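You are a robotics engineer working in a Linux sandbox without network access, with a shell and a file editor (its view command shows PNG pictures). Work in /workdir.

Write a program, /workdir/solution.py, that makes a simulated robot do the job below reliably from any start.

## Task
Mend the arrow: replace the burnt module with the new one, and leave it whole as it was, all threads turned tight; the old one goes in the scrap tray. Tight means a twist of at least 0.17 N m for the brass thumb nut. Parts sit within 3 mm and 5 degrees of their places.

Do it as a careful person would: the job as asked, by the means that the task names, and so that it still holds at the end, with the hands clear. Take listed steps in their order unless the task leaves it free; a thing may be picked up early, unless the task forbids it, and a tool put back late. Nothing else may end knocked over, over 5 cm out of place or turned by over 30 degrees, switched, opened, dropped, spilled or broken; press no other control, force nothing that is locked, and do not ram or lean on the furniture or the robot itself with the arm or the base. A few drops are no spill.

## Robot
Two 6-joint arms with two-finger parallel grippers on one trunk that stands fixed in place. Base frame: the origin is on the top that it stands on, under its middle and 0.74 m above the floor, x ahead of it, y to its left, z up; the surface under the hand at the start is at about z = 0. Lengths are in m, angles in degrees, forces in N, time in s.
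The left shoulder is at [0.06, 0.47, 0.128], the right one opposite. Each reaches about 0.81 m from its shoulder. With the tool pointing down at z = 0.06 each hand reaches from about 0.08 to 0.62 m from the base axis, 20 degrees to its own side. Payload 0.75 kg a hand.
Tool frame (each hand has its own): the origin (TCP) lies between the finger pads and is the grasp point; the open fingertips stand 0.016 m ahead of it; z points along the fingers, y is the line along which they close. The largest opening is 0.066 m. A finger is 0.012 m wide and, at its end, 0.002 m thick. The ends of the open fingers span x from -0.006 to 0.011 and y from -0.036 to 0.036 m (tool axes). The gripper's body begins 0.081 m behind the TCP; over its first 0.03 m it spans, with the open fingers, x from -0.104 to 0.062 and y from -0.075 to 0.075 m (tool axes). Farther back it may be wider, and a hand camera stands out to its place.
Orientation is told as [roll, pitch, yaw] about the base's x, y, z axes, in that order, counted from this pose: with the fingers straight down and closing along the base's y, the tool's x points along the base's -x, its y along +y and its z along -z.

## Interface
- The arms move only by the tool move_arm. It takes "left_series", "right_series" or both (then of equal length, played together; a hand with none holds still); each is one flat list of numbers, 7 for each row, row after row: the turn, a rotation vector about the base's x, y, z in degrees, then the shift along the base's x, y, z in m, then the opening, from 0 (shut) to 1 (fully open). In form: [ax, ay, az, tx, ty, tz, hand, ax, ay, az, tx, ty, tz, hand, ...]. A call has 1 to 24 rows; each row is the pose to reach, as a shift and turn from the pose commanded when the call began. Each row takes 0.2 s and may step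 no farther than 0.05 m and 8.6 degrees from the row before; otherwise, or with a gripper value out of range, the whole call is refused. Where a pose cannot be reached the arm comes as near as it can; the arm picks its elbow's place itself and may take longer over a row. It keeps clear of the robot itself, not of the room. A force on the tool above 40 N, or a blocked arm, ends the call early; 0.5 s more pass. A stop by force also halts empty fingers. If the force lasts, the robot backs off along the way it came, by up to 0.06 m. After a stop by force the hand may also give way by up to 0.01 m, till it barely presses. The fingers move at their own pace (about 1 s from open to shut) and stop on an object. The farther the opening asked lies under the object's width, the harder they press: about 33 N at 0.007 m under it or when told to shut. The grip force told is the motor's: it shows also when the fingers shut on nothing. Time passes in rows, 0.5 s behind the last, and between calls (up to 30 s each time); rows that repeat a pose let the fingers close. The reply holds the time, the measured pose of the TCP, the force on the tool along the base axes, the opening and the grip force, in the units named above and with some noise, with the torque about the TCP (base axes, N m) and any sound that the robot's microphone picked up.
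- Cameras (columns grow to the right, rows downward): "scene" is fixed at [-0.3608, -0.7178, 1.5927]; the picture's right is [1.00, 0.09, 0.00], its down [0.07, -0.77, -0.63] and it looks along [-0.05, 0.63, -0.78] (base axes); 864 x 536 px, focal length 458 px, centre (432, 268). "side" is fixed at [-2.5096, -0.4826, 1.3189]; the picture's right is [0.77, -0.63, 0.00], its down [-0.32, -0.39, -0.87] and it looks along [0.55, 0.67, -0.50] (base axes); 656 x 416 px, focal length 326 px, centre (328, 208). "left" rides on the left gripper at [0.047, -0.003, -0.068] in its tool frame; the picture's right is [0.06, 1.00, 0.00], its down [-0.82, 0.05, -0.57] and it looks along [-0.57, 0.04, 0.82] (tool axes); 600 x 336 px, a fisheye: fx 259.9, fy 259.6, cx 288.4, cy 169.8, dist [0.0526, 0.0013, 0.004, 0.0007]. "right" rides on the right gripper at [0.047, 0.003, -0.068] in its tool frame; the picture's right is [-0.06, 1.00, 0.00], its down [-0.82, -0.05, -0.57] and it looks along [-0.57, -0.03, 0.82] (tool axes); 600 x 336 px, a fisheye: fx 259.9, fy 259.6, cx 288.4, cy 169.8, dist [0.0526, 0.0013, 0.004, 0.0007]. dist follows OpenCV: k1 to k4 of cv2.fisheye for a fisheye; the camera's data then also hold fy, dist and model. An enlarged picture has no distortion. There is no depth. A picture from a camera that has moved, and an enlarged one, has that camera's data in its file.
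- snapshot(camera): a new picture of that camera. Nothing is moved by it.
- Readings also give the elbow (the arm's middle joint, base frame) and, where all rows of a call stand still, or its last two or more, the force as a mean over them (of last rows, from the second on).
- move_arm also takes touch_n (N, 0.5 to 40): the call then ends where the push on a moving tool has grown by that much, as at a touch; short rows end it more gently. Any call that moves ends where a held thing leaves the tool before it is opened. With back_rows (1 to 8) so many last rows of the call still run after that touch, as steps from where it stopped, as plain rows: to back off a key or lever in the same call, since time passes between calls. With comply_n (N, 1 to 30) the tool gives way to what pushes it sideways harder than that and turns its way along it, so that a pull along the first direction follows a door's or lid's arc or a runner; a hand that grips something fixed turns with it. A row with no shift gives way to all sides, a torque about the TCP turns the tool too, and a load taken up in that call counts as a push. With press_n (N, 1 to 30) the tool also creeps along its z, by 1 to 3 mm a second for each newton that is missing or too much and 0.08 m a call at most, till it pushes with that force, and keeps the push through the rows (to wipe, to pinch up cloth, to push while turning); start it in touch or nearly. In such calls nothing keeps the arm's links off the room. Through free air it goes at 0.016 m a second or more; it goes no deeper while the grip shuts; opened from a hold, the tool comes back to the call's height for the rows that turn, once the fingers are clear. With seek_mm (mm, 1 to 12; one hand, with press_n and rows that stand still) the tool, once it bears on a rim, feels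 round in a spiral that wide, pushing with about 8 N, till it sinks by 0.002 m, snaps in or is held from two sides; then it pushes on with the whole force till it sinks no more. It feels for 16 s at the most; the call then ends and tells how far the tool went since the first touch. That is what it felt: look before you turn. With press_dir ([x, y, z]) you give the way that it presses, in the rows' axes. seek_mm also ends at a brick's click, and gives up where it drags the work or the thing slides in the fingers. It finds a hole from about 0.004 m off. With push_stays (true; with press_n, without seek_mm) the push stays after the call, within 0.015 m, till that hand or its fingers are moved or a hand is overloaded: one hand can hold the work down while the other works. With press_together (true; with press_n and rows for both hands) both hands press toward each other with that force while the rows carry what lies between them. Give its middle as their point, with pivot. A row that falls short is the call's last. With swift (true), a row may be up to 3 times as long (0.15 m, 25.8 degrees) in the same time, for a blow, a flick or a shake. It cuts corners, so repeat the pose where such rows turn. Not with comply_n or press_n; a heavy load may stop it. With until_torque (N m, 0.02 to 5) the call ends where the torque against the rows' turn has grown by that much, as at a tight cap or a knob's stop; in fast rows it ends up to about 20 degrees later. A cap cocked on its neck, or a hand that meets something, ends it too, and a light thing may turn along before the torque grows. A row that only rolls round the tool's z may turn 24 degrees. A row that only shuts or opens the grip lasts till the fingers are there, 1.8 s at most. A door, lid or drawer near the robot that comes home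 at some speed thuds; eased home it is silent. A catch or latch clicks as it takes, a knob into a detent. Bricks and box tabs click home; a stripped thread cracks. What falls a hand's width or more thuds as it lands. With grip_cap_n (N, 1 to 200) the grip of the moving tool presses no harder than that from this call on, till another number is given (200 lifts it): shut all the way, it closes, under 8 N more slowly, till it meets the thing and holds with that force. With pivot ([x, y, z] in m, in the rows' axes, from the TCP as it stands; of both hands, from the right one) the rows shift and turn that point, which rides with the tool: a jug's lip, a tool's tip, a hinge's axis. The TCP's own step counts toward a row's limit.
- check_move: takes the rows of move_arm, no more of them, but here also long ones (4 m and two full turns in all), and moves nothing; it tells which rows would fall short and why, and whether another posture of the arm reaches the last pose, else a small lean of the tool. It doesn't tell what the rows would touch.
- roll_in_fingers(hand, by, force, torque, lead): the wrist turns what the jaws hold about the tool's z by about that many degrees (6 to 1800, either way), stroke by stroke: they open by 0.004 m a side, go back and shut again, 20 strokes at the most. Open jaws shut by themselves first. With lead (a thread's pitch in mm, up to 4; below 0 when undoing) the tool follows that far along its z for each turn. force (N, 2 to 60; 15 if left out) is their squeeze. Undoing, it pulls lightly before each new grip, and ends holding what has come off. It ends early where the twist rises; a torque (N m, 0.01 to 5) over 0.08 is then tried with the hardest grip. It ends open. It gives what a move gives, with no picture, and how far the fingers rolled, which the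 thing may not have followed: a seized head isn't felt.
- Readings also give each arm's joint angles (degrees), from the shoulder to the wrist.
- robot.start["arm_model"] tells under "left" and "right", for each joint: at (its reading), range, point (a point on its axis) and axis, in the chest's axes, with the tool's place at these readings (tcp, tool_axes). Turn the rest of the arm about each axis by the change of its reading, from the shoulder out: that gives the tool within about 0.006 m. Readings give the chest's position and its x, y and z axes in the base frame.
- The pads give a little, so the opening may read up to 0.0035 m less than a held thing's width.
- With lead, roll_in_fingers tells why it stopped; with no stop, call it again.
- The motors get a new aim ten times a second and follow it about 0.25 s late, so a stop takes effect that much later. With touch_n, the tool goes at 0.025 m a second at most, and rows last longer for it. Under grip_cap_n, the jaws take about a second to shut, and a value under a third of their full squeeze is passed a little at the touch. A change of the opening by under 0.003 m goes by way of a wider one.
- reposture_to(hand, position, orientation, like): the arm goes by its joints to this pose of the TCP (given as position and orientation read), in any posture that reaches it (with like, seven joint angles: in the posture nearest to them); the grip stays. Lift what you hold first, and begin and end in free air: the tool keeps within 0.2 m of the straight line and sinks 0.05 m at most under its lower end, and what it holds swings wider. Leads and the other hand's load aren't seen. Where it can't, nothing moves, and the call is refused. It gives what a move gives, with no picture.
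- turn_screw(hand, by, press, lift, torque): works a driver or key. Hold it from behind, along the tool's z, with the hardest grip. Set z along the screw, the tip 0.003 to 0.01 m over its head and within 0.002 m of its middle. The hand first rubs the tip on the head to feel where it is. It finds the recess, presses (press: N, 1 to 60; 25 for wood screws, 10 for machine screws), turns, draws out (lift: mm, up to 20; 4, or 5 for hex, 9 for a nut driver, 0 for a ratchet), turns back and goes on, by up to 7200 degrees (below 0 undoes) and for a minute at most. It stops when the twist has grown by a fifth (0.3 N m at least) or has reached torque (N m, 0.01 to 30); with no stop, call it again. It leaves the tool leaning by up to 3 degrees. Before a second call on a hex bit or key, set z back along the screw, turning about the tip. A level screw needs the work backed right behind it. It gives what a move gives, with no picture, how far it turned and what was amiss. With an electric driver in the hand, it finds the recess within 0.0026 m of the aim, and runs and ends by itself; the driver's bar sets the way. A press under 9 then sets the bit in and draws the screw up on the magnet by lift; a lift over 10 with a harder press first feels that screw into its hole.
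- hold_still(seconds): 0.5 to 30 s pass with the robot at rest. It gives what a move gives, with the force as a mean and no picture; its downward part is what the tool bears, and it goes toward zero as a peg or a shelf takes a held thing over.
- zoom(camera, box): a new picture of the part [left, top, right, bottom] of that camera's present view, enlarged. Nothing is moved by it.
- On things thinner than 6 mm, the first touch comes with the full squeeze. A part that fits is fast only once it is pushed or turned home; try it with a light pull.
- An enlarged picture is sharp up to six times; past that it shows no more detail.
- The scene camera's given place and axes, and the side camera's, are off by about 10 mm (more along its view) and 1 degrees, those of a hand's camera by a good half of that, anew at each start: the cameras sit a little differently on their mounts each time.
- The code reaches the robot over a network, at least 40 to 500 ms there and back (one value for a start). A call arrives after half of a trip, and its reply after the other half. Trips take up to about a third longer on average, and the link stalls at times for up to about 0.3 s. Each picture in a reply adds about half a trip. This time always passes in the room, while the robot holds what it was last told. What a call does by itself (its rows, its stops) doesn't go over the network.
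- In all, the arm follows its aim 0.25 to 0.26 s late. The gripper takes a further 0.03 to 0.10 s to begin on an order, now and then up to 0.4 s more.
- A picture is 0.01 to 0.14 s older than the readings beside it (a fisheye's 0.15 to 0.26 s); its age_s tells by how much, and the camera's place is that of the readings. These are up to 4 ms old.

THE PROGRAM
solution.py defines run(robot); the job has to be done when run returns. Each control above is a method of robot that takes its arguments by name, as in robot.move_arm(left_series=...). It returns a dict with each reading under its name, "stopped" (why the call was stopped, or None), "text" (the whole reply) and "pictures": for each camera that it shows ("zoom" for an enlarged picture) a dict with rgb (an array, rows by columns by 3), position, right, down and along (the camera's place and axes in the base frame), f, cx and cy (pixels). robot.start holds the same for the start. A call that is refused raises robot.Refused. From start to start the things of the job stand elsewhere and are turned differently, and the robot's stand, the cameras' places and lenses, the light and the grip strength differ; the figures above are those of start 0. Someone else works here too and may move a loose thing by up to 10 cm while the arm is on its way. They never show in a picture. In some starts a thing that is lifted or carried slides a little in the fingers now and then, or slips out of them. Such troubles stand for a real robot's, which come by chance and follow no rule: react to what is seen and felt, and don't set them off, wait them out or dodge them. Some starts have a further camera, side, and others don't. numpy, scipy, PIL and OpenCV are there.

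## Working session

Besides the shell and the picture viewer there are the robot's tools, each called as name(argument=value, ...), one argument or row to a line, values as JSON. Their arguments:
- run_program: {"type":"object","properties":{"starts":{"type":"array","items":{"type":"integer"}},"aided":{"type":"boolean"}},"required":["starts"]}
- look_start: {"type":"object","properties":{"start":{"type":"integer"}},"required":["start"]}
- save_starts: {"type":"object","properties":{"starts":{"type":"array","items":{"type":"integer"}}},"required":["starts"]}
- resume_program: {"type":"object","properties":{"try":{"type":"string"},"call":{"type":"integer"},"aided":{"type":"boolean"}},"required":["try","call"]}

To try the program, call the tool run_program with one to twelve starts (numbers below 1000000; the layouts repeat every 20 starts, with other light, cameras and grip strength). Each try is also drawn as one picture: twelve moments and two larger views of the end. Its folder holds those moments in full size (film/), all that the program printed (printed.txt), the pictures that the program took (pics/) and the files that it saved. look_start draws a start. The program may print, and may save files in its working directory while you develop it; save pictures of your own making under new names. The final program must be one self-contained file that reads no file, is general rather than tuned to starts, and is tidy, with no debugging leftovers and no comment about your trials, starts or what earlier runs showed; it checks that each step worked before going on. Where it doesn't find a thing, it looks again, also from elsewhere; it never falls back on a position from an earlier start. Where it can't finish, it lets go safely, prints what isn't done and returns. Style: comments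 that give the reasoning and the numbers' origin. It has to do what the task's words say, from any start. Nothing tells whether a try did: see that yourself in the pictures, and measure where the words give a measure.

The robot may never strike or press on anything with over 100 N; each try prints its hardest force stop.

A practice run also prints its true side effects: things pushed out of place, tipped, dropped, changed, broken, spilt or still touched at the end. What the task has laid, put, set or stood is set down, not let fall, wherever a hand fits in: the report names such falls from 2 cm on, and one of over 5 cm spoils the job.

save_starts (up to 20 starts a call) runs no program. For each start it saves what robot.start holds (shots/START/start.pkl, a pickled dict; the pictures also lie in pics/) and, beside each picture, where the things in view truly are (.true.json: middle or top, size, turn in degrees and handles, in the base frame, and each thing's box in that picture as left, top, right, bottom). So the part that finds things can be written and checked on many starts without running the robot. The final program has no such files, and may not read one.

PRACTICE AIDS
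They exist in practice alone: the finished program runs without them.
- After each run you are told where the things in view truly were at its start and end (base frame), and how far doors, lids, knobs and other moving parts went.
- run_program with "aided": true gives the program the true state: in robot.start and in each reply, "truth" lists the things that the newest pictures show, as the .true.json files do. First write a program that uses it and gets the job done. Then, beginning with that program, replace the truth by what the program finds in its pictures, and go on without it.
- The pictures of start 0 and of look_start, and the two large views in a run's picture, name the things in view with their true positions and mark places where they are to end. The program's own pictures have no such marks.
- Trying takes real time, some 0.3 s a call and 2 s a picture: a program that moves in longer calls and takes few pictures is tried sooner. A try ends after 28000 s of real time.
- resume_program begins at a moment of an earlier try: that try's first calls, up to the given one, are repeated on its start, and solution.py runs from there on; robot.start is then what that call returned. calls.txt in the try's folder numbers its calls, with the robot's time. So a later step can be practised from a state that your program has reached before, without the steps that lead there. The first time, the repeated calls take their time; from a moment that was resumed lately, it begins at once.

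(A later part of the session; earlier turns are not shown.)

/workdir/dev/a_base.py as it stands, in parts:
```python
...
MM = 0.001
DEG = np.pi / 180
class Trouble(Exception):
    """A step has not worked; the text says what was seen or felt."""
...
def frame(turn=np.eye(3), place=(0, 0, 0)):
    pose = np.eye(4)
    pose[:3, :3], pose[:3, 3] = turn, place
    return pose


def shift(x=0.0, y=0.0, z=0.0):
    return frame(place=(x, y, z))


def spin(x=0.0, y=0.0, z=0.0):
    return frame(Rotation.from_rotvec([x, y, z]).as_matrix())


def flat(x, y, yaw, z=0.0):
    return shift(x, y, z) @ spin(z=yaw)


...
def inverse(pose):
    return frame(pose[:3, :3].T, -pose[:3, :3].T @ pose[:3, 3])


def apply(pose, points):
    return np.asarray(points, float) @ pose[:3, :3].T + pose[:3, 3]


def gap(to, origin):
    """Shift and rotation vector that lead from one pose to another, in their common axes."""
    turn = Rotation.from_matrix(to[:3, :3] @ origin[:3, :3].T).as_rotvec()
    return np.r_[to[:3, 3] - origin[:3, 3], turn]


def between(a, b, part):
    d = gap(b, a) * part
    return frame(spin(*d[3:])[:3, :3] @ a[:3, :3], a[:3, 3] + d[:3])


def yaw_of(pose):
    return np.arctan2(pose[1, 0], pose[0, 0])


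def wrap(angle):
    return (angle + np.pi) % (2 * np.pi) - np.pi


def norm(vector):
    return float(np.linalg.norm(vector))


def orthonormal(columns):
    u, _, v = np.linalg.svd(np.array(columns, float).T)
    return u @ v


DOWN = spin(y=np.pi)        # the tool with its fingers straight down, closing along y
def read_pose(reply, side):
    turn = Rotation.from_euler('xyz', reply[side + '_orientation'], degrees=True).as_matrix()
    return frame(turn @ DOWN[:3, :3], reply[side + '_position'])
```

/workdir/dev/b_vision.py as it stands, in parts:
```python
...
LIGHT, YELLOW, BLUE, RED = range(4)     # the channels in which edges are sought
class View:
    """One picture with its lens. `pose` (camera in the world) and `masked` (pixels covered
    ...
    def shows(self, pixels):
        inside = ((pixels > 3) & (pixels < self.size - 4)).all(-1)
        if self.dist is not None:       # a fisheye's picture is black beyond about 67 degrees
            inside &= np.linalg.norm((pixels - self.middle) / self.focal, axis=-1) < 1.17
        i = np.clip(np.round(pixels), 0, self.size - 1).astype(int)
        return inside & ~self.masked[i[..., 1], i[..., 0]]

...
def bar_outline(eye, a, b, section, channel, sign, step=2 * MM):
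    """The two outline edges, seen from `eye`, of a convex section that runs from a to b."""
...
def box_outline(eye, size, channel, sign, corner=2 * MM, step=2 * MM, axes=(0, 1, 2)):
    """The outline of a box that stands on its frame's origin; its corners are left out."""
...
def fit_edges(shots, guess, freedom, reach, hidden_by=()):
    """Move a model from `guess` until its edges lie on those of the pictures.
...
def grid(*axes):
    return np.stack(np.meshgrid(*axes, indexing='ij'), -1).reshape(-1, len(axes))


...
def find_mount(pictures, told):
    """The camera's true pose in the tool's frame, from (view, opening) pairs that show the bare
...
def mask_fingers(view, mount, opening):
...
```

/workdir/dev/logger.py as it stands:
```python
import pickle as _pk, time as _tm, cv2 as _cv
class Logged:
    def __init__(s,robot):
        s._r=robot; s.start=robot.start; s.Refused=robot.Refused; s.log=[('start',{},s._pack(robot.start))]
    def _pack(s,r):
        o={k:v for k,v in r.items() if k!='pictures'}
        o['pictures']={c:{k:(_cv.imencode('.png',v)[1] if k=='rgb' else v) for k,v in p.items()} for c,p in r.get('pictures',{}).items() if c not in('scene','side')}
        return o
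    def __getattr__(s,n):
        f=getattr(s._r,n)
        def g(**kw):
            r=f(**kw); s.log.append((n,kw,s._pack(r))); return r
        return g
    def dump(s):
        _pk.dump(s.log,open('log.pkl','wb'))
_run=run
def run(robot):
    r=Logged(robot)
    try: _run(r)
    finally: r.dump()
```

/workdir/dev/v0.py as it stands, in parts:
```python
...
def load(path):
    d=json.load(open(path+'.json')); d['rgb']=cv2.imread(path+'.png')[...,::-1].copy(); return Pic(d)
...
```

View /workdir/pics/m.png

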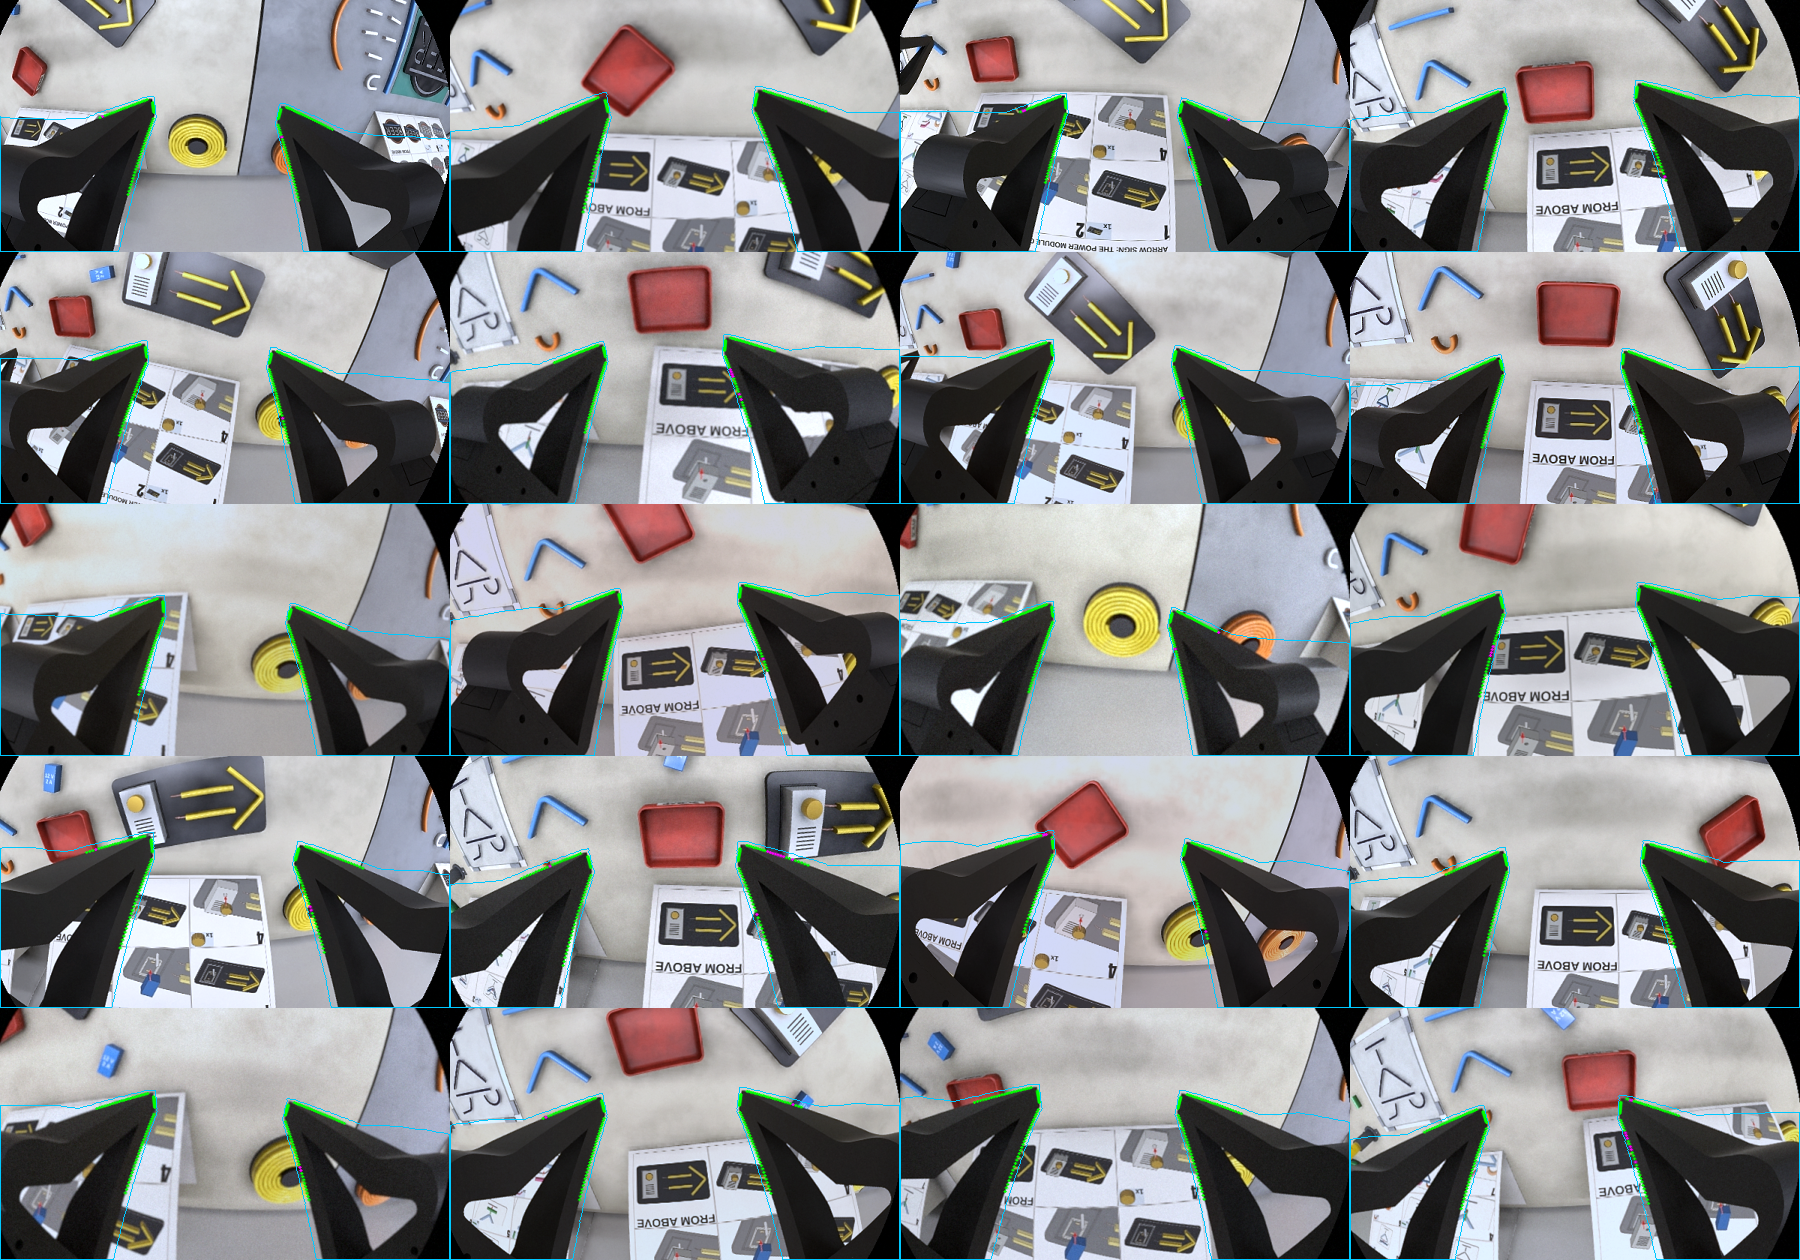

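```bash
cd /workdir/dev; cat > c_things.py <<'EOF'


# ---------------------------------------------------------------- the things

# Every thing's frame has its origin in the middle of its underside. The board's x runs from the
# arrow to the hood; hood and module sit on it with the same axes.
BOARD_SIZE = np.array([240, 132, 12]) * MM
HOOD_SIZE = np.array([48, 92, 28]) * MM
MODULE_SIZE = np.array([24, 46, 19]) * MM
TRAY_SIZE = np.array([110, 90, 24]) * MM
NUT_RADIUS, NUT_HEIGHT = 12.5 * MM, 14 * MM
HOOD_SEAT = shift(75 * MM, 0, 12 * MM)
NUT_SEAT = shift(75 * MM, -25 * MM, 40 * MM)
# The arrow's strokes: 8 mm wide, 16 mm high, with a half-round top.
STROKES = np.array([[(-68, 18), (12, 18)], [(-68, -18), (12, -18)], [(-110, 0), (-61, 47)], [(-110, 0), (-61, -47)]]) * MM


def board_model(eye):
    rows = [box_outline(eye, BOARD_SIZE, LIGHT, 1, corner=12 * MM, step=3 * MM, axes=(0, 1))]
    up = np.array([0, 0, 1.0])
    for a, b in np.pad(STROKES, ((0, 0), (0, 0), (0, 1))):
        along = (b - a) / norm(b - a)
        side = np.cross(up, along) * 4 * MM
        section = [side * np.cos(t) + up * (24 + 4 * np.sin(t)) * MM for t in np.linspace(0, np.pi, 9)]
        section += [side + up * 12 * MM, up * 12 * MM - side]
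        outline = bar_outline(eye, a + along * 12 * MM, b - along * 5 * MM, section, YELLOW, -1, 3 * MM)
        rows.append(outline[outline[:, 2] > 20 * MM])       # their feet lie in shadow and blur
    return np.vstack(rows)


CELL = 2 * MM                               # of the maps of the bench
MAP_X = np.arange(-0.06, 0.62, CELL)        # all of the bench that the hands can work on
MAP_Y = np.arange(-0.50, 0.50, CELL)


def from_above(view, height):
    """The picture's channels on a level plane, as maps over MAP_X and MAP_Y, and where it shows it."""
    pixels = view.pixels(grid(MAP_X, MAP_Y, [height])).reshape(len(MAP_X), len(MAP_Y), 2)
    seen = view.shows(pixels)
    maps = [cv2.remap(c, pixels.astype(np.float32), None, cv2.INTER_LINEAR) for c in view.channels]
    return maps, seen


def ramp(values, low, high):
    return np.clip((values - low) / (high - low), 0, 1).astype(np.float32)


def stamp(shapes, yaw, half):
    """A map tile, `half` cells to each side, of weighted polygons turned by yaw."""
    tile = np.zeros((2 * half + 1,) * 2, np.float32)
    for corners, weight in shapes:
        cells = apply(spin(z=yaw), np.pad(corners, ((0, 0), (0, 1))))[:, 1::-1] / CELL + half
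        cv2.fillPoly(tile, [np.round(cells * 16).astype(np.int32)], float(weight), shift=4)
    return tile


def oblong(width, length, x=0.0, y=0.0):
    return np.array([(-1, -1), (1, -1), (1, 1), (-1, 1)]) * [width / 2, length / 2] + [x, y]


def matches(layers, yaws, half, count, least):
    """The best places and turns for a pattern. layers: pairs of a map and the shapes sought in it."""
    best = np.full(layers[0][0].shape, -np.inf, np.float32)
    turn = np.zeros_like(best)
    for yaw in yaws:
        score = 0
        for values, shapes in layers:
            tile = stamp(shapes, yaw, half)
            score = score + cv2.filter2D(values, -1, tile / np.maximum(tile, 0).sum(), borderType=cv2.BORDER_CONSTANT)
        turn[score > best] = yaw
        best = np.maximum(best, score)
    found = []
    while len(found) < count and best.max() / len(layers) > least:
        i, j = np.unravel_index(best.argmax(), best.shape)
        found.append(flat(MAP_X[i], MAP_Y[j], turn[i, j]))
        cv2.circle(best, (int(j), int(i)), half // 2, -np.inf, -1)
    return found


def board_guesses(view):
    """Where a yellow arrow on a dark plate of the board's size lies in the picture."""
    maps, seen = from_above(view, 18 * MM)
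    yellow = cv2.GaussianBlur(ramp(maps[YELLOW], 0.12, 0.3) * seen, (0, 0), 1.5)
    dark = (ramp(maps[LIGHT], 0.9, 0.6) - 0.5) * seen
    strokes = [(np.array([a + side, b + side, b - side, a - side]), 1) for a, b in STROKES
               for side in [(b - a)[::-1] * [-1, 1] / norm(b - a) * 6 * MM]]
    plate = oblong(*BOARD_SIZE[:2])
    return matches([(yellow, [(plate, -0.15)] + strokes), (dark, [(plate * 1.25, -1), (plate, 1)])],
                   np.arange(0, 360, 8) * DEG, 88, 3, 0.15)
EOF
cat > d_arm.py <<'EOF'


# ---------------------------------------------------------------- the arms

JOINTS = [0, 1, 3, 4, 5, 6]     # the third of the seven listed joints is a dummy
# Measured in slow sweeps: a joint only starts to move once its command leads by this much ...
DEAD_BAND = np.array([0.38, 0.66, 0.57, 0.12, 0.14, 0.34]) * DEG
# ... and beyond that its motor pushes with so many N m for each radian of lead.
STIFFNESS = np.array([80, 144, 130, 25, 25, 11.0])


class Arm:
    """One arm, moved in true poses. The joints' zero errors (`offset`) and the camera's place on
    the hand (`mount`) are measured at the start. `lead` is how far each joint's command is ahead
    of the joint; moves take up the friction's dead band by it, so that small steps come out true."""

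    def __init__(self, robot, side):
        self.robot, self.side = robot, side
        model = robot.start['arm_model'][side]
        chest = frame(orthonormal(robot.start['chest axes']), robot.start['chest position'])
        self.at = np.array(model['at'])[JOINTS] * DEG
        self.range = np.array(model['range'])[JOINTS] * DEG
        self.points = apply(chest, np.array(model['point'])[JOINTS])
        self.axes = np.array([chest[:3, :3] @ model['axis'][j] / norm(model['axis'][j]) for j in JOINTS])
        self.rest = chest @ frame(orthonormal(model['tool_axes']), model['tcp'])
        self.shoulder = self.points[1]
        self.offset, self.lead, self.grip = np.zeros(6), np.zeros(6), 1.0
        self.q = self.at
        self.read(robot.start)
        self.mount = inverse(self.pose) @ View(robot.start['pictures'][side]).pose

    def kinematics(self, q):
        """The tool's pose at these joint angles, and its Jacobian."""
        pose, axes, points = np.eye(4), [], []
        for axis, point, turn in zip(self.axes, self.points,
                                     Rotation.from_rotvec(self.axes * (q - self.at)[:, None]).as_matrix()):
            axes.append(pose[:3, :3] @ axis)
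            points.append(apply(pose, point))
            pose = pose @ frame(turn, point - turn @ point)
        pose = pose @ self.rest
        return pose, np.hstack([np.cross(axes, pose[:3, 3] - np.array(points)), axes]).T

    def joints_for(self, pose, q):
        for _ in range(40):
            now, jacobian = self.kinematics(q)
            miss = gap(pose, now)
            if abs(miss).max() < 1e-6:
                return q
            step = np.linalg.solve(jacobian.T @ jacobian + 1e-6 * np.eye(6), jacobian.T @ miss)
            q = q + step / max(1.0, abs(step).max() / 0.35)
        return None

    def posture(self, pose):
        """The joint readings that put the tool at a true pose, elbow up, or None if there are none.
        A nearly straight elbow (under 20 degrees) moves the tool too coarsely to count."""
        reach = pose[:3, 3] - self.shoulder
        seed = np.array([0, 15, 85, 0, 80, 0]) * DEG
        ahead = self.kinematics(seed)[0][:3, 3] - self.shoulder
        seed[0] = wrap(np.arctan2(reach[1], reach[0]) - np.arctan2(ahead[1], ahead[0])) * self.axes[0, 2]
        seed[5] = -wrap(yaw_of(pose) - yaw_of(self.kinematics(seed)[0])) * self.kinematics(seed)[1][5, 5] * -1
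        q = self.joints_for(pose, seed)
        if q is None:
            return None
        q = wrap(q - self.offset)
        fits = (q > self.range[:, 0] + 4 * DEG).all() and (q < self.range[:, 1] - 4 * DEG).all()
        return q if fits and q[2] > 20 * DEG else None

    def read(self, reply):
        angles = np.array(reply[self.side + '_joint angles'])[JOINTS] * DEG
        finer = self.joints_for(read_pose(reply, self.side), angles)     # the pose has more digits
        self.q = finer if finer is not None and abs(finer - angles).max() < 0.5 * DEG else angles
        self.opening = reply[self.side + '_opening']
        self.force = np.array(reply.get(self.side + '_mean force', reply[self.side + '_wrist_force']))
        self.torque = np.array(reply[self.side + '_wrist_torque'])
        self.reply = reply

    @property
    def pose(self):
        return self.kinematics(self.q + self.offset)[0]

    def look(self, box=None):
        if box is None:
            view = View(self.robot.snapshot(camera=self.side)['pictures'][self.side])
        else:
            view = View(self.robot.zoom(camera=self.side, box=box)['pictures']['zoom'])
        view.pose, view.q = self.pose @ self.mount, self.q
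        mask_fingers(view, self.mount, self.opening)
        return view

    def send(self, commands, grip, **options):
        """Play joint commands as rows, and keep track of how far each joint lags behind."""
        self.grip = self.grip if grip is None else grip
        for first in range(0, len(commands), 22):
            part, before = commands[first:first + 22], self.q
            origin = self.kinematics(self.q + self.lead)[0]
            rows = []
            for q in part:
                d = gap(self.kinematics(q)[0], origin)
                rows += [*(d[3:] / DEG), *d[:3], self.grip]
            self.read(self.robot.move_arm(**{self.side + '_series': [float(v) for v in rows]}, **options))
            self.lead = part[-1] - self.q
            if self.reply['stopped']:
                self.lead = np.zeros(6)
                return before
        return None

    def follow(self, path, grip=None, wait=2):
        """Go through joint readings in free air. Each joint's command leads by its dead band in
        the direction in which it is going."""
        lead, last, commands, start = np.clip(self.lead, -DEAD_BAND, DEAD_BAND), self.q, [], self.q
        for q in path:
            lead = np.clip(lead + 20 * (q - last), -DEAD_BAND, DEAD_BAND)
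            commands.append(q + lead)
            last = q
        self.send(commands + commands[-1:] * wait, grip)
        if self.reply['stopped']:
            raise Trouble(f'the {self.side} arm was stopped: {self.reply["stopped"]}')
        # A joint that has been dragged along lags by its dead band; the rest is the arm's sag.
        dragged = (abs(self.q - start) > 0.12 * DEG) & (abs(lead) > 0.99 * DEAD_BAND) & ((self.q - start) * lead > 0)
        self.lead = np.where(dragged, lead, np.clip(self.lead, -DEAD_BAND, DEAD_BAND))

    def line(self, start, goal, step):
        """Joint readings along a straight line of the tool, the wrist rolling within its range."""
        end = self.posture(goal)
        if end is None:
            raise Trouble(f'the {self.side} hand does not reach {goal[:3, 3].round(3).tolist()}')
        a = self.kinematics(np.r_[start[:5], end[5]] + self.offset)[0]
        d = gap(goal, a)
        count = int(max(norm(d[:3]) / step, (norm(d[3:]) + abs(end[5] - start[5])) / (6 * DEG))) + 1
        path, q = [], start + self.offset
        for k in range(1, count + 1):
            q = self.joints_for(between(a, goal, k / count), q)
            if q is None:
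                raise Trouble(f'the {self.side} hand has no straight way to its goal')
            path.append(np.r_[(q - self.offset)[:5], start[5] + (end[5] - start[5]) * k / count])
        return path

    def move(self, *poses, grip=None, step=0.03, wait=2):
        path = [self.q]
        for pose in poses:
            path += self.line(path[-1], pose, step)
        self.follow(path[1:], grip, wait)

    def settle(self, goal, within=0.4 * MM, tries=4):
        """Correct small misses until the readings say that the tool is at the goal."""
        for _ in range(tries):
            miss = gap(goal, self.pose)
            if norm(miss[:2]) < within and abs(miss[2]) < 2 * within and norm(miss[3:]) < 0.5 * DEG:
                break
            self.move(goal, step=2 * MM)

    def set_grip(self, grip, wait=6, **options):
        self.lead = np.clip(self.lead, -DEAD_BAND, DEAD_BAND)
        self.send([self.q] * wait, grip, **options)
EOF
cat > e_exp.py <<'EOF'
from scipy.optimize import least_squares
np.set_printoptions(suppress=True,linewidth=200,precision=2)
def tool(x,y,z,yaw=0.0,lean=0.0): return flat(x,y,yaw,z)@spin(y=lean)@DOWN
def calibrate(arm,sightings,board,sure):
    def misses(x):
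        b=board@flat(*x[6:]); o=[]
        for q,seen,cov in sightings:
            d=gap(inverse(b)@arm.kinematics(q+x[:6])[0]@arm.mount@seen,np.eye(4))
            o.append(d/np.sqrt(np.diag(cov)+np.array([.5*MM]*3+[.15*DEG]*3)**2))
        return np.r_[np.concatenate(o),x[:6]/(np.array([1,1.2,1.2,3,3,3])*DEG)/3,x[6:]/sure]
    s=least_squares(misses,np.r_[arm.offset,0,0,0],loss='soft_l1',x_scale=.01)
    arm.offset=s.x[:6]; print('offset',arm.offset/DEG,'res',s.fun[:-9].reshape(-1,6).std(0))
    return board@flat(*s.x[6:])
def setup(robot):
    L,R=Arm(robot,'left'),Arm(robot,'right')
    R.move(tool(.26,-.22,.2,0,20*DEG)); L.move(tool(.24,.2,.2,0,20*DEG))
    st=View(robot.start['pictures']['left']); v=L.look(); 
    L.mount,fit=find_mount([(st,robot.start['left_opening']),(v,L.opening),(L.look([135,30,465,336]),L.opening)],L.mount); print(fit.share,L.mount[:3,3]*1000)
    v=L.look()
    for g in board_guesses(v):
        fit=fit_edges([(v,board_model)],g,[.02,.02,.03,.1,.1,.1],.06); print('guess',g[:3,3],yaw_of(g)/DEG,fit.share,fit.count,fit.pose[:3,3])
        if fit.share>.6: break
    S=[(v.q,inverse(v.pose)@fit.pose,fit.covariance)]
    B=calibrate(L,S,flat(*fit.pose[:2,3],yaw_of(fit.pose)),np.array([.1,.1,1]))
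    for P in (tool(.02,0,.14,np.pi/2,10*DEG),tool(-.03,.0,.10,np.pi/2-.8,10*DEG),tool(.075,-.02,.10,np.pi/2,0)):
        L.move(B@P); print('miss',gap(B@P,L.pose)*1000)
        v=L.look(); fit=fit_edges([(v,board_model)],B,[.01,.01,.01,.05,.05,.05],.04,[(B@HOOD_SEAT,HOOD_SIZE)]); print(fit.share,fit.count,gap(fit.pose,B)*1000)
        S.append((v.q,inverse(v.pose)@fit.pose,fit.covariance)); B=calibrate(L,S,B,np.array([.1,.1,1]))
    print('board',B[:3,3]*1000,yaw_of(B)/DEG)
    return L,R,B
def relook(L,B,hid=True):
    v=L.look(); fit=fit_edges([(v,board_model)],B,[.003,.003,.001,.005,.005,.02],.02,[(B@HOOD_SEAT,HOOD_SIZE)] if hid else []); print('relook',round(fit.share,2),fit.count,gap(fit.pose,B)*1000); return fit.pose
def rel(L,B,P): return gap(inverse(B)@L.pose,P)*[1000,1000,1000,57.3,57.3,57.3]
EOF
cat > x1.py <<'EOF'
def run(robot):
    L,R,B=setup(robot)
    G=tool(.075,-.025,.059,np.pi/2)
    for dz in (.025,.012,0):
        P=shift(z=dz)@G
        L.move(B@P,step=.005); print('after move',rel(L,B,P))
        for k in range(3):
            L.settle(B@P,tries=1); print('  settle',rel(L,B,P),L.lead/DEG)
        B=relook(L,B)
    L.look([170,20,430,280])
    robot.zoom(camera='scene',box=[400,240,560,400])
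    L.set_grip(0.0,grip_cap_n=15); print(L.reply['text']); print(rel(L,B,G))
    L.look()
    r=robot.roll_in_fingers(hand='left',by=-1800,force=15,lead=-1.0); print(r['text']); L.read(r); print(rel(L,B,G))
    B=relook(L,B); L.look([170,20,430,280])
    robot.zoom(camera='scene',box=[400,240,560,400])
EOF
cat > mk.sh <<'EOF'
#!/bin/bash
cd /workdir/dev; cat a_base.py b_vision.py c_things.py d_arm.py e_exp.py $1 logger.py > ../solution.py
EOF
chmod +x mk.sh; ./mk.sh x1.py
cat > t9.py <<'EOF'
for f in ('a_base','b_vision','c_things','d_arm','e_exp','dbg'): exec(open(f+'.py').read())
import time,json
class Rb: pass
for s in (2,3,6,17):
    rb=Rb(); rb.start=pickle.load(open(f'../shots/{s}/start.pkl','rb'))
    for side in ('left','right'):
        A=Arm(rb,side); print(A.q/DEG,A.posture(A.pose),A.posture(tool(.26,.22*(1 if side=='left' else -1),.2,0,20*DEG))/DEG,A.posture(tool(.26,0,.05,1.0))/DEG)
    A=Arm(rb,'left'); v=View(rb.start['pictures']['left']); A.mount,_=find_mount([(v,.066)],A.mount); v.pose=A.pose@A.mount; mask_fingers(v,A.mount,.066)
    t=time.time()
    for g in board_guesses(v):
        fit=fit_edges([(v,board_model)],g,[.02,.02,.03,.1,.1,.1],.06); print('guess',g[:3,3],yaw_of(g)/DEG,fit.share,fit.count,fit.pose[:3,3],time.time()-t)
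EOF
python3 t9.py
```

```text
[ 48.93  -2.16  81.76  -0.03 101.57  48.76] [ 0.85 -0.04  1.43 -0.    1.77  0.85] [42.93  1.86 95.42 13.62 97.47 42.89] [ 66.93  35.72  71.11   0.04  73.15 124.14]
[52.98 20.81 64.77 -0.01 95.67 52.55] [ 0.92  0.36  1.13 -0.    1.67  0.92] [42.97  1.86 95.41 13.64 97.45 42.97] [66.94 35.79 70.98  0.01 73.28  9.62]
guess [0.28 0.18 0.  ] -104.0000019830699 0.8571428571428571 222 [ 0.28  0.18 -0.  ] 1.2116913795471191
guess [ 0.38 -0.02  0.  ] 39.99999883637168 0.21495327102803738 46 [ 0.37 -0.03  0.01] 1.2498741149902344
guess [0.62 0.39 0.  ] 15.999999876058128 0.1676300578034682 29 [0.62 0.4  0.  ] 1.2930512428283691
[ 49.26   1.52  77.25   0.05 102.47  49.02] [0.86 0.03 1.35 0.   1.79 0.86] [42.97  1.87 95.45 13.63 97.43 42.94] [ 66.94  35.75  71.09   0.04  73.14 124.18]
[51.87 15.18 73.28 -0.04 92.78 51.41] [ 0.91  0.26  1.28 -0.    1.62  0.9 ] [42.96  1.85 95.46 13.62 97.42 42.93] [66.95 35.77 71.03  0.01 73.24  9.6 ]
guess [0.34 0.16 0.  ] -135.99999832009155 0.8966666666666666 269 [ 0.34  0.16 -0.  ] 1.1750495433807373
guess [ 0.42 -0.03  0.  ] 31.999999752116263 0.25668449197860965 48 [ 0.42 -0.04  0.  ] 1.2101731300354004
guess [ 0.34 -0.12  0.  ] -119.99999332139156 0.18772563176895307 52 [ 0.34 -0.13 -0.01] 1.2622807025909424
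[ 51.39  15.11  62.88   0.03 103.32  51.02] [0.9  0.26 1.1  0.   1.8  0.89] [42.98  1.88 95.45 13.62 97.41 42.92] [ 66.95  35.78  71.06   0.04  73.13 124.16]
[52.71 19.76 66.55  0.13 95.06 52.19] [0.92 0.34 1.16 0.   1.66 0.91] [42.95  1.83 95.5  13.62 97.4  42.94] [66.94 35.76 71.06  0.   73.22  9.62]
guess [0.35 0.1  0.  ] -80.00000131520906 0.8666666666666667 221 [0.35 0.1  0.  ] 1.2975969314575195
guess [ 0.4 -0.1  0. ] 79.99999767274336 0.19631901840490798 32 [ 0.41 -0.09  0.01] 1.3540194034576416
guess [ 0.41 -0.19  0.  ] -80.00000131520906 0.35658914728682173 46 [ 0.43 -0.19  0.02] 1.4109008312225342
[49.82  5.01 79.49  0.07 96.73 49.65] [0.87 0.09 1.39 0.   1.69 0.87] [42.96  1.88 95.42 13.62 97.44 42.91] [ 66.94  35.77  71.04   0.04  73.16 124.15]
[53.71 24.98 58.39  0.07 97.93 53.09] [0.94 0.44 1.02 0.   1.71 0.93] [42.97  1.86 95.46 13.63 97.41 42.95] [66.94 35.78 71.02  0.   73.23  9.62]
guess [0.41 0.17 0.  ] -64.00000997688738 0.8754578754578755 239 [0.41 0.16 0.  ] 1.3108069896697998
guess [ 0.25 -0.03  0.  ] 151.9999996763259 0.14507772020725387 28 [ 0.24 -0.04 -0.  ] 1.3887453079223633
guess [ 0.31 -0.11  0.  ] -80.00000131520906 0.15845070422535212 45 [ 0.3  -0.12  0.01] 1.4844505786895752
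```

```bash
cd /workdir; ls; ls dev; cat dev/mk.sh; cat dev/a_base.py dev/b_vision.py
```

```text
dev
lib0.py
mont.py
pics
runs
shots
solution.py
start0
a_base.py
b_vision.py
c_things.py
d_arm.py
dbg.py
e_exp.py
he.pkl
k0.py
logger.py
mk.sh
t1.py
t2.py
t3.py
t4.py
t5.py
t6.py
t7.py
t8.py
t9.py
v0.py
v1.py
x1.py
#!/bin/bash
cd /workdir/dev; cat a_base.py b_vision.py c_things.py d_arm.py e_exp.py $1 logger.py > ../solution.py
import cv2
import numpy as np
from scipy.ndimage import map_coordinates
from scipy.spatial.transform import Rotation

MM = 0.001
DEG = np.pi / 180


class Trouble(Exception):
    """A step has not worked; the text says what was seen or felt."""


# ---------------------------------------------------------------- poses (4 x 4 matrices)

def frame(turn=np.eye(3), place=(0, 0, 0)):
    pose = np.eye(4)
    pose[:3, :3], pose[:3, 3] = turn, place
    return pose


def shift(x=0.0, y=0.0, z=0.0):
    return frame(place=(x, y, z))


def spin(x=0.0, y=0.0, z=0.0):
    return frame(Rotation.from_rotvec([x, y, z]).as_matrix())


def flat(x, y, yaw, z=0.0):
    return shift(x, y, z) @ spin(z=yaw)


def nudge(six):
    return shift(*six[:3]) @ spin(*six[3:])


def inverse(pose):
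    return frame(pose[:3, :3].T, -pose[:3, :3].T @ pose[:3, 3])


def apply(pose, points):
    return np.asarray(points, float) @ pose[:3, :3].T + pose[:3, 3]


def gap(to, origin):
    """Shift and rotation vector that lead from one pose to another, in their common axes."""
    turn = Rotation.from_matrix(to[:3, :3] @ origin[:3, :3].T).as_rotvec()
    return np.r_[to[:3, 3] - origin[:3, 3], turn]


def between(a, b, part):
    d = gap(b, a) * part
    return frame(spin(*d[3:])[:3, :3] @ a[:3, :3], a[:3, 3] + d[:3])


def yaw_of(pose):
    return np.arctan2(pose[1, 0], pose[0, 0])


def wrap(angle):
    return (angle + np.pi) % (2 * np.pi) - np.pi


def norm(vector):
    return float(np.linalg.norm(vector))


def orthonormal(columns):
    u, _, v = np.linalg.svd(np.array(columns, float).T)
    return u @ v


DOWN = spin(y=np.pi)        # the tool with its fingers straight down, closing along y


def read_pose(reply, side):
    turn = Rotation.from_euler('xyz', reply[side + '_orientation'], degrees=True).as_matrix()
    return frame(turn @ DOWN[:3, :3], reply[side + '_position'])


# ---------------------------------------------------------------- pictures

LIGHT, YELLOW, BLUE, RED = range(4)     # the channels in which edges are sought


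class View:
    """One picture with its lens. `pose` (camera in the world) and `masked` (pixels covered
    by the fingers) are filled in by the arm that took it."""

    def __init__(self, data):
        self.focal = np.array([data['f'], data.get('fy', data['f'])])
        self.middle = np.array([data['cx'], data['cy']]) - 0.5
        self.dist = data.get('dist')
        self.pose = frame(orthonormal([data['right'], data['down'], data['along']]), data['position'])
        rgb = data['rgb'].astype(np.float32)
        self.size = np.array(rgb.shape[1::-1])
        self.masked = np.zeros(rgb.shape[:2], bool)
        # The pale bench fills most of the brighter part of any picture, so it serves as the
        # white reference against exposure and colour cast.
        grey = rgb.mean(2)
        low, high = np.percentile(grey, [72, 92])
        self.rgb = rgb / np.maximum(np.median(rgb[(grey >= low) & (grey <= high)], axis=0), 20)
        r, g, b = self.rgb.transpose(2, 0, 1)
        self.channels = np.stack([(r + g + b) / 3, (r + g) / 2 - b, b - r, r - g])

    def project(self, points):
        """Pixels of points that are given in the camera's frame."""
        xy, z = points[..., :2], points[..., 2]
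        if self.dist is None:
            scale = 1 / np.maximum(z, 1e-4)
        else:
            r = np.linalg.norm(xy, axis=-1) + 1e-12
            t = np.arctan2(r, z)
            scale = t * np.polyval([*self.dist[::-1], 1], t * t) / r
        return xy * scale[..., None] * self.focal + self.middle

    def pixels(self, points):
        return self.project(apply(inverse(self.pose), points))

    def shows(self, pixels):
        inside = ((pixels > 3) & (pixels < self.size - 4)).all(-1)
        if self.dist is not None:       # a fisheye's picture is black beyond about 67 degrees
            inside &= np.linalg.norm((pixels - self.middle) / self.focal, axis=-1) < 1.17
        i = np.clip(np.round(pixels), 0, self.size - 1).astype(int)
        return inside & ~self.masked[i[..., 1], i[..., 0]]

    def sample(self, channel, pixels):
        where = [np.broadcast_to(channel, pixels.shape[:-1]), pixels[..., 1], pixels[..., 0]]
        return map_coordinates(self.channels, where, order=1, mode='nearest')


# An edge model is a table with one row for each point on an edge: its place (3), the edge's
# direction (3), a direction across it (3), the channel, and whether that channel rises (+1)
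# or falls (-1) across the edge, or may do either (0).

def edge(a, b, across, channel, sign, step=2 * MM):
    a, b = np.array(a, float), np.array(b, float)
    count = max(2, int(norm(b - a) / step) + 1)
    rest = np.r_[(b - a) / norm(b - a), across, channel, sign]
    return np.hstack([np.linspace(a, b, count), np.tile(rest, (count, 1))])


def ring(centre, radius, channel, sign, count=40):
    t = np.arange(count) * 2 * np.pi / count
    out = np.c_[np.cos(t), np.sin(t), 0 * t]
    return np.hstack([np.array(centre) + radius * out, np.cross([0, 0, 1], out), out,
                      np.tile([channel, sign], (count, 1))])


def bar_outline(eye, a, b, section, channel, sign, step=2 * MM):
    """The two outline edges, seen from `eye`, of a convex section that runs from a to b."""
    a, b, section = np.array(a, float), np.array(b, float), np.array(section, float)
    along = (b - a) / norm(b - a)
    rays = a + section - eye
    rays -= np.outer(rays @ along, along)
    ahead = rays.mean(0)
    bearing = np.arctan2(rays @ np.cross(along, ahead), rays @ ahead)
    return np.vstack([edge(a + section[i], b + section[i], way * np.cross(along, rays[i]) / norm(rays[i]),
                           channel, sign, step)
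                      for i, way in ((bearing.argmax(), 1), (bearing.argmin(), -1))])


def box_outline(eye, size, channel, sign, corner=2 * MM, step=2 * MM, axes=(0, 1, 2)):
    """The outline of a box that stands on its frame's origin; its corners are left out."""
    half, rows = np.diag(size) / 2, []
    for i in axes:
        u, v, end = half[i - 1], half[i - 2], half[i] * (1 - 2 * corner / size[i])
        over = all(abs(eye - half[2])[j] < size[j] / 2 for j in range(3) if j != i)
        if not over:
            rows.append(bar_outline(eye, half[2] - end, half[2] + end, [u + v, u - v, -u - v, v - u],
                                    channel, sign, step))
    return np.vstack(rows)


def behind_box(eye, points, pose, size, margin=0.0):
    """Which points a box (standing on the origin of `pose`) hides from the eye."""
    back = inverse(pose @ shift(z=size[2] / 2))
    eye, half = apply(back, eye), np.array(size) / 2 + margin
    rays = apply(back, points) - eye
    rays[abs(rays) < 1e-9] = 1e-9
    a, b = (-half - eye) / rays, (half - eye) / rays
    enter, leave = np.minimum(a, b).max(1), np.maximum(a, b).min(1)
    return (enter < leave) & (enter < 0.99) & (leave > 0)


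def edge_normals(view, pose, rows):
    """Where the rows fall in the picture, with unit vectors along and across each edge."""
    points = apply(pose, rows[:, :3])
    pixels = view.project(points)
    along, across = (view.project(points + 1e-4 * rows[:, i:i + 3] @ pose[:3, :3].T) - pixels for i in (3, 6))
    along /= np.linalg.norm(along, axis=1, keepdims=True) + 1e-12
    normal = along[:, ::-1] * [-1, 1]
    normal *= np.where((normal * across).sum(1) < 0, -1, 1)[:, None]
    return pixels, along, normal


def seek_edges(view, pose, rows, reach):
    """For each row, the likeliest step in the picture within about `reach` pixels of it."""
    pixels, along, normal = edge_normals(view, pose, rows)
    steps = np.arange(-int(1.5 * reach) - 3, int(1.5 * reach) + 4.0)
    spots = (pixels[:, None, None] + normal[:, None, None] * steps[:, None, None]
             + along[:, None, None] * np.array([-1.5, 0, 1.5])[:, None])
    profile = view.sample(rows[:, 9, None, None], spots).mean(2)
    slope = (profile[:, 2:] - profile[:, :-2]) / 2
    slope = np.where(rows[:, 10:] == 0, abs(slope), slope * rows[:, 10:])
    peak = (slope[:, 1:-1] >= slope[:, 2:]) & (slope[:, 1:-1] > slope[:, :-2])
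    score = peak * np.sqrt(np.maximum(slope[:, 1:-1], 0)) * np.exp(-0.5 * (steps[2:-2] / reach) ** 2)
    best, each = score.argmax(1), np.arange(len(rows))
    left, top, right = (slope[each, best + k] for k in range(3))
    offset = steps[best + 2] + np.clip(0.5 * (left - right) / np.minimum(left - 2 * top + right, -1e-9), -0.5, 0.5)
    # Grain makes steps of up to 1 % of the bench's brightness a pixel; from 3 % on it is an edge.
    weight = np.clip((top - 0.01) / 0.02, 0, 1) * (score.max(1) > 0)
    return pixels + normal * offset[:, None], normal, weight


class Fit:
    """A model's pose in the world, as found in pictures. `share` is the part of its visible
    edge points that lie on an edge, `count` their number, `sigma` the pose's uncertainty."""

    def __init__(self, pose, share, count, covariance):
        self.pose, self.share, self.count, self.covariance = pose, share, count, covariance
        self.sigma = np.sqrt(np.diag(covariance))


def fit_edges(shots, guess, freedom, reach, hidden_by=()):
    """Move a model from `guess` until its edges lie on those of the pictures.

    shots: pairs of a view and a model (a function of the eye's place in the model's frame);
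    freedom: how far the pose may be from the guess, along and about the model's own axes;
    reach: how far off (radians, seen from the camera) edges are sought at first;
    hidden_by: (pose, size) of boxes that may stand in the way."""
    x, prior = np.zeros(6), np.diag(1 / np.array(freedom) ** 2)
    reaches = [reach * 0.62 ** k for k in range(12) if reach * 0.62 ** k > 0.006] + [0.006, 0.006]
    for angle in reaches:
        pose, found = guess @ nudge(x), []
        for view, model in shots:
            to_camera = inverse(view.pose)
            rows = model(apply(inverse(pose), view.pose[:3, 3]))
            points = apply(pose, rows[:, :3])
            keep = view.shows(view.pixels(points))
            for box in hidden_by:
                keep &= ~behind_box(view.pose[:3, 3], points, *box, margin=1.5 * MM)
            if keep.any():
                rows = rows[keep]
                found.append((view, to_camera, rows, *seek_edges(view, to_camera @ pose, rows, angle * view.focal[0])))
        if not found:
            return Fit(guess, 0.0, 0, np.linalg.inv(prior))

        def misses(six):        # in radians, so that enlarged pictures count alike
            moved = guess @ nudge(six)
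            return np.concatenate([((view.project(apply(to_camera @ moved, rows[:, :3])) - spot) * normal).sum(1)
                                   / view.focal[0] for view, to_camera, rows, spot, normal, _ in found])

        strength = np.concatenate([f[-1] for f in found])
        miss = misses(x)
        slopes = np.stack([misses(x + 1e-6 * unit) - miss for unit in np.eye(6)], 1) / 1e-6
        for k in range(5):
            scale = max(0.002, angle / (1.5 + k))
            # Neighbouring points err together, so five of them count as one.
            weight = strength / (1 + (miss / scale) ** 2) ** 2 / scale ** 2 / 5
            information = slopes.T @ (slopes * weight[:, None]) + prior
            change = -np.linalg.solve(information, slopes.T @ (weight * miss) + prior @ x)
            x, miss = x + change, miss + slopes @ change
    good = (abs(miss) < 0.004) & (strength > 0.25)
    return Fit(guess @ nudge(x), good.mean(), int(good.sum()), np.linalg.inv(information))


def best_start(shots, starts, width):
    """Of many poses, the one at which the model's edges have most contrast across `width`
    radians. It takes a fit past the wrong edges that lie near the right ones."""
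    score = np.zeros(len(starts))
    middle = starts[len(starts) // 2]
    for view, model in shots:
        rows = model(apply(inverse(middle), view.pose[:3, 3]))
        to_camera = inverse(view.pose)
        normal = edge_normals(view, to_camera @ middle, rows)[2] * width * view.focal[0]
        poses = to_camera @ np.array(starts)
        pixels = view.project(np.einsum('kij,nj->kni', poses[:, :3, :3], rows[:, :3]) + poses[:, None, :3, 3])
        step = view.sample(rows[:, 9], pixels + normal) - view.sample(rows[:, 9], pixels - normal)
        step = np.where(rows[:, 10] == 0, abs(step) / 2, step * rows[:, 10])
        score += (np.clip(step, -0.35, 0.35) * view.shows(pixels)).sum(1)
    return starts[int(score.argmax())]


def grid(*axes):
    return np.stack(np.meshgrid(*axes, indexing='ij'), -1).reshape(-1, len(axes))


def span(half, step):
    return np.arange(-round(half / step), round(half / step) + 1) * step


# The outline of one finger in the tool's frame, y counted outward from its pad. It was
# triangulated from pictures at several openings: the outer edge on the camera's side, the tip,
# and the pad's edge on the far side.
FINGER_BACK = np.array([(8.4, 1.55, 16), (14.29, 15.16, -14)]) * MM
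FINGER_TIP = np.array([(8.4, -0.05, 16), (-1.4, -0.1, 16)]) * MM
FINGER_FAR = np.array([(-1.4, -0.14, 16), (-16.14, 4.02, -24)]) * MM
# A generous polygon round all that a finger covers in its hand's picture.
FINGER_COVER = np.array([(-2.5, -1, 16), (9.5, -1, 17), (9.5, 2, 17), (17, 17, -17), (25, 17, -30), (25, 120, -30),
                         (0, 120, -90), (-40, 7, -90)]) * MM


def on_finger(points, way, opening):
    return (points + [0, opening / 2, 0]) * [1, way, 1]


def finger_model(opening):
    rows = []
    for way in (1, -1):
        for ends, part, out, step in ((FINGER_BACK, (0.05, 0.9), (1, 0, 0), 1.2), (FINGER_TIP, (0.2, 0.8), (0, -way, 0), 0.5),
                                      (FINGER_FAR, (0.05, 1.0), (0, -way, 0), 1.5)):
            a, b = on_finger(ends, way, opening)
            rows.append(edge(a + (b - a) * part[0], a + (b - a) * part[1], out, LIGHT, 1, step * MM))
    return lambda eye: np.vstack(rows)


def find_mount(pictures, told):
    """The camera's true pose in the tool's frame, from (view, opening) pairs that show the bare
    fingers. The told mount is off by some 5 mm and half a degree."""
    shots = []
    for view, opening in pictures:
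        view.pose, view.masked = told, np.zeros_like(view.masked)
        shots.append((view, finger_model(opening)))
    starts = [shift(*d) for d in grid(*[span(20 * MM, 2.5 * MM)] * 3)]
    guess = best_start(shots, starts, 0.025)
    fit = fit_edges(shots, guess, [10 * MM] * 3 + [0.7 * DEG] * 3, 0.03)
    return inverse(fit.pose) @ told, fit


def mask_fingers(view, mount, opening):
    mask = np.zeros(view.masked.shape, np.uint8)
    for way in (1, -1):
        corners = on_finger(FINGER_COVER, way, opening)
        outline = np.vstack([np.linspace(a, b, 12) for a, b in zip(corners, np.roll(corners, -1, 0))])
        pixels = np.clip(view.project(apply(inverse(mount), outline)), -5000, 5000)
        cv2.fillPoly(mask, [pixels.round().astype(np.int32)], 1)
    view.masked = mask > 0
```

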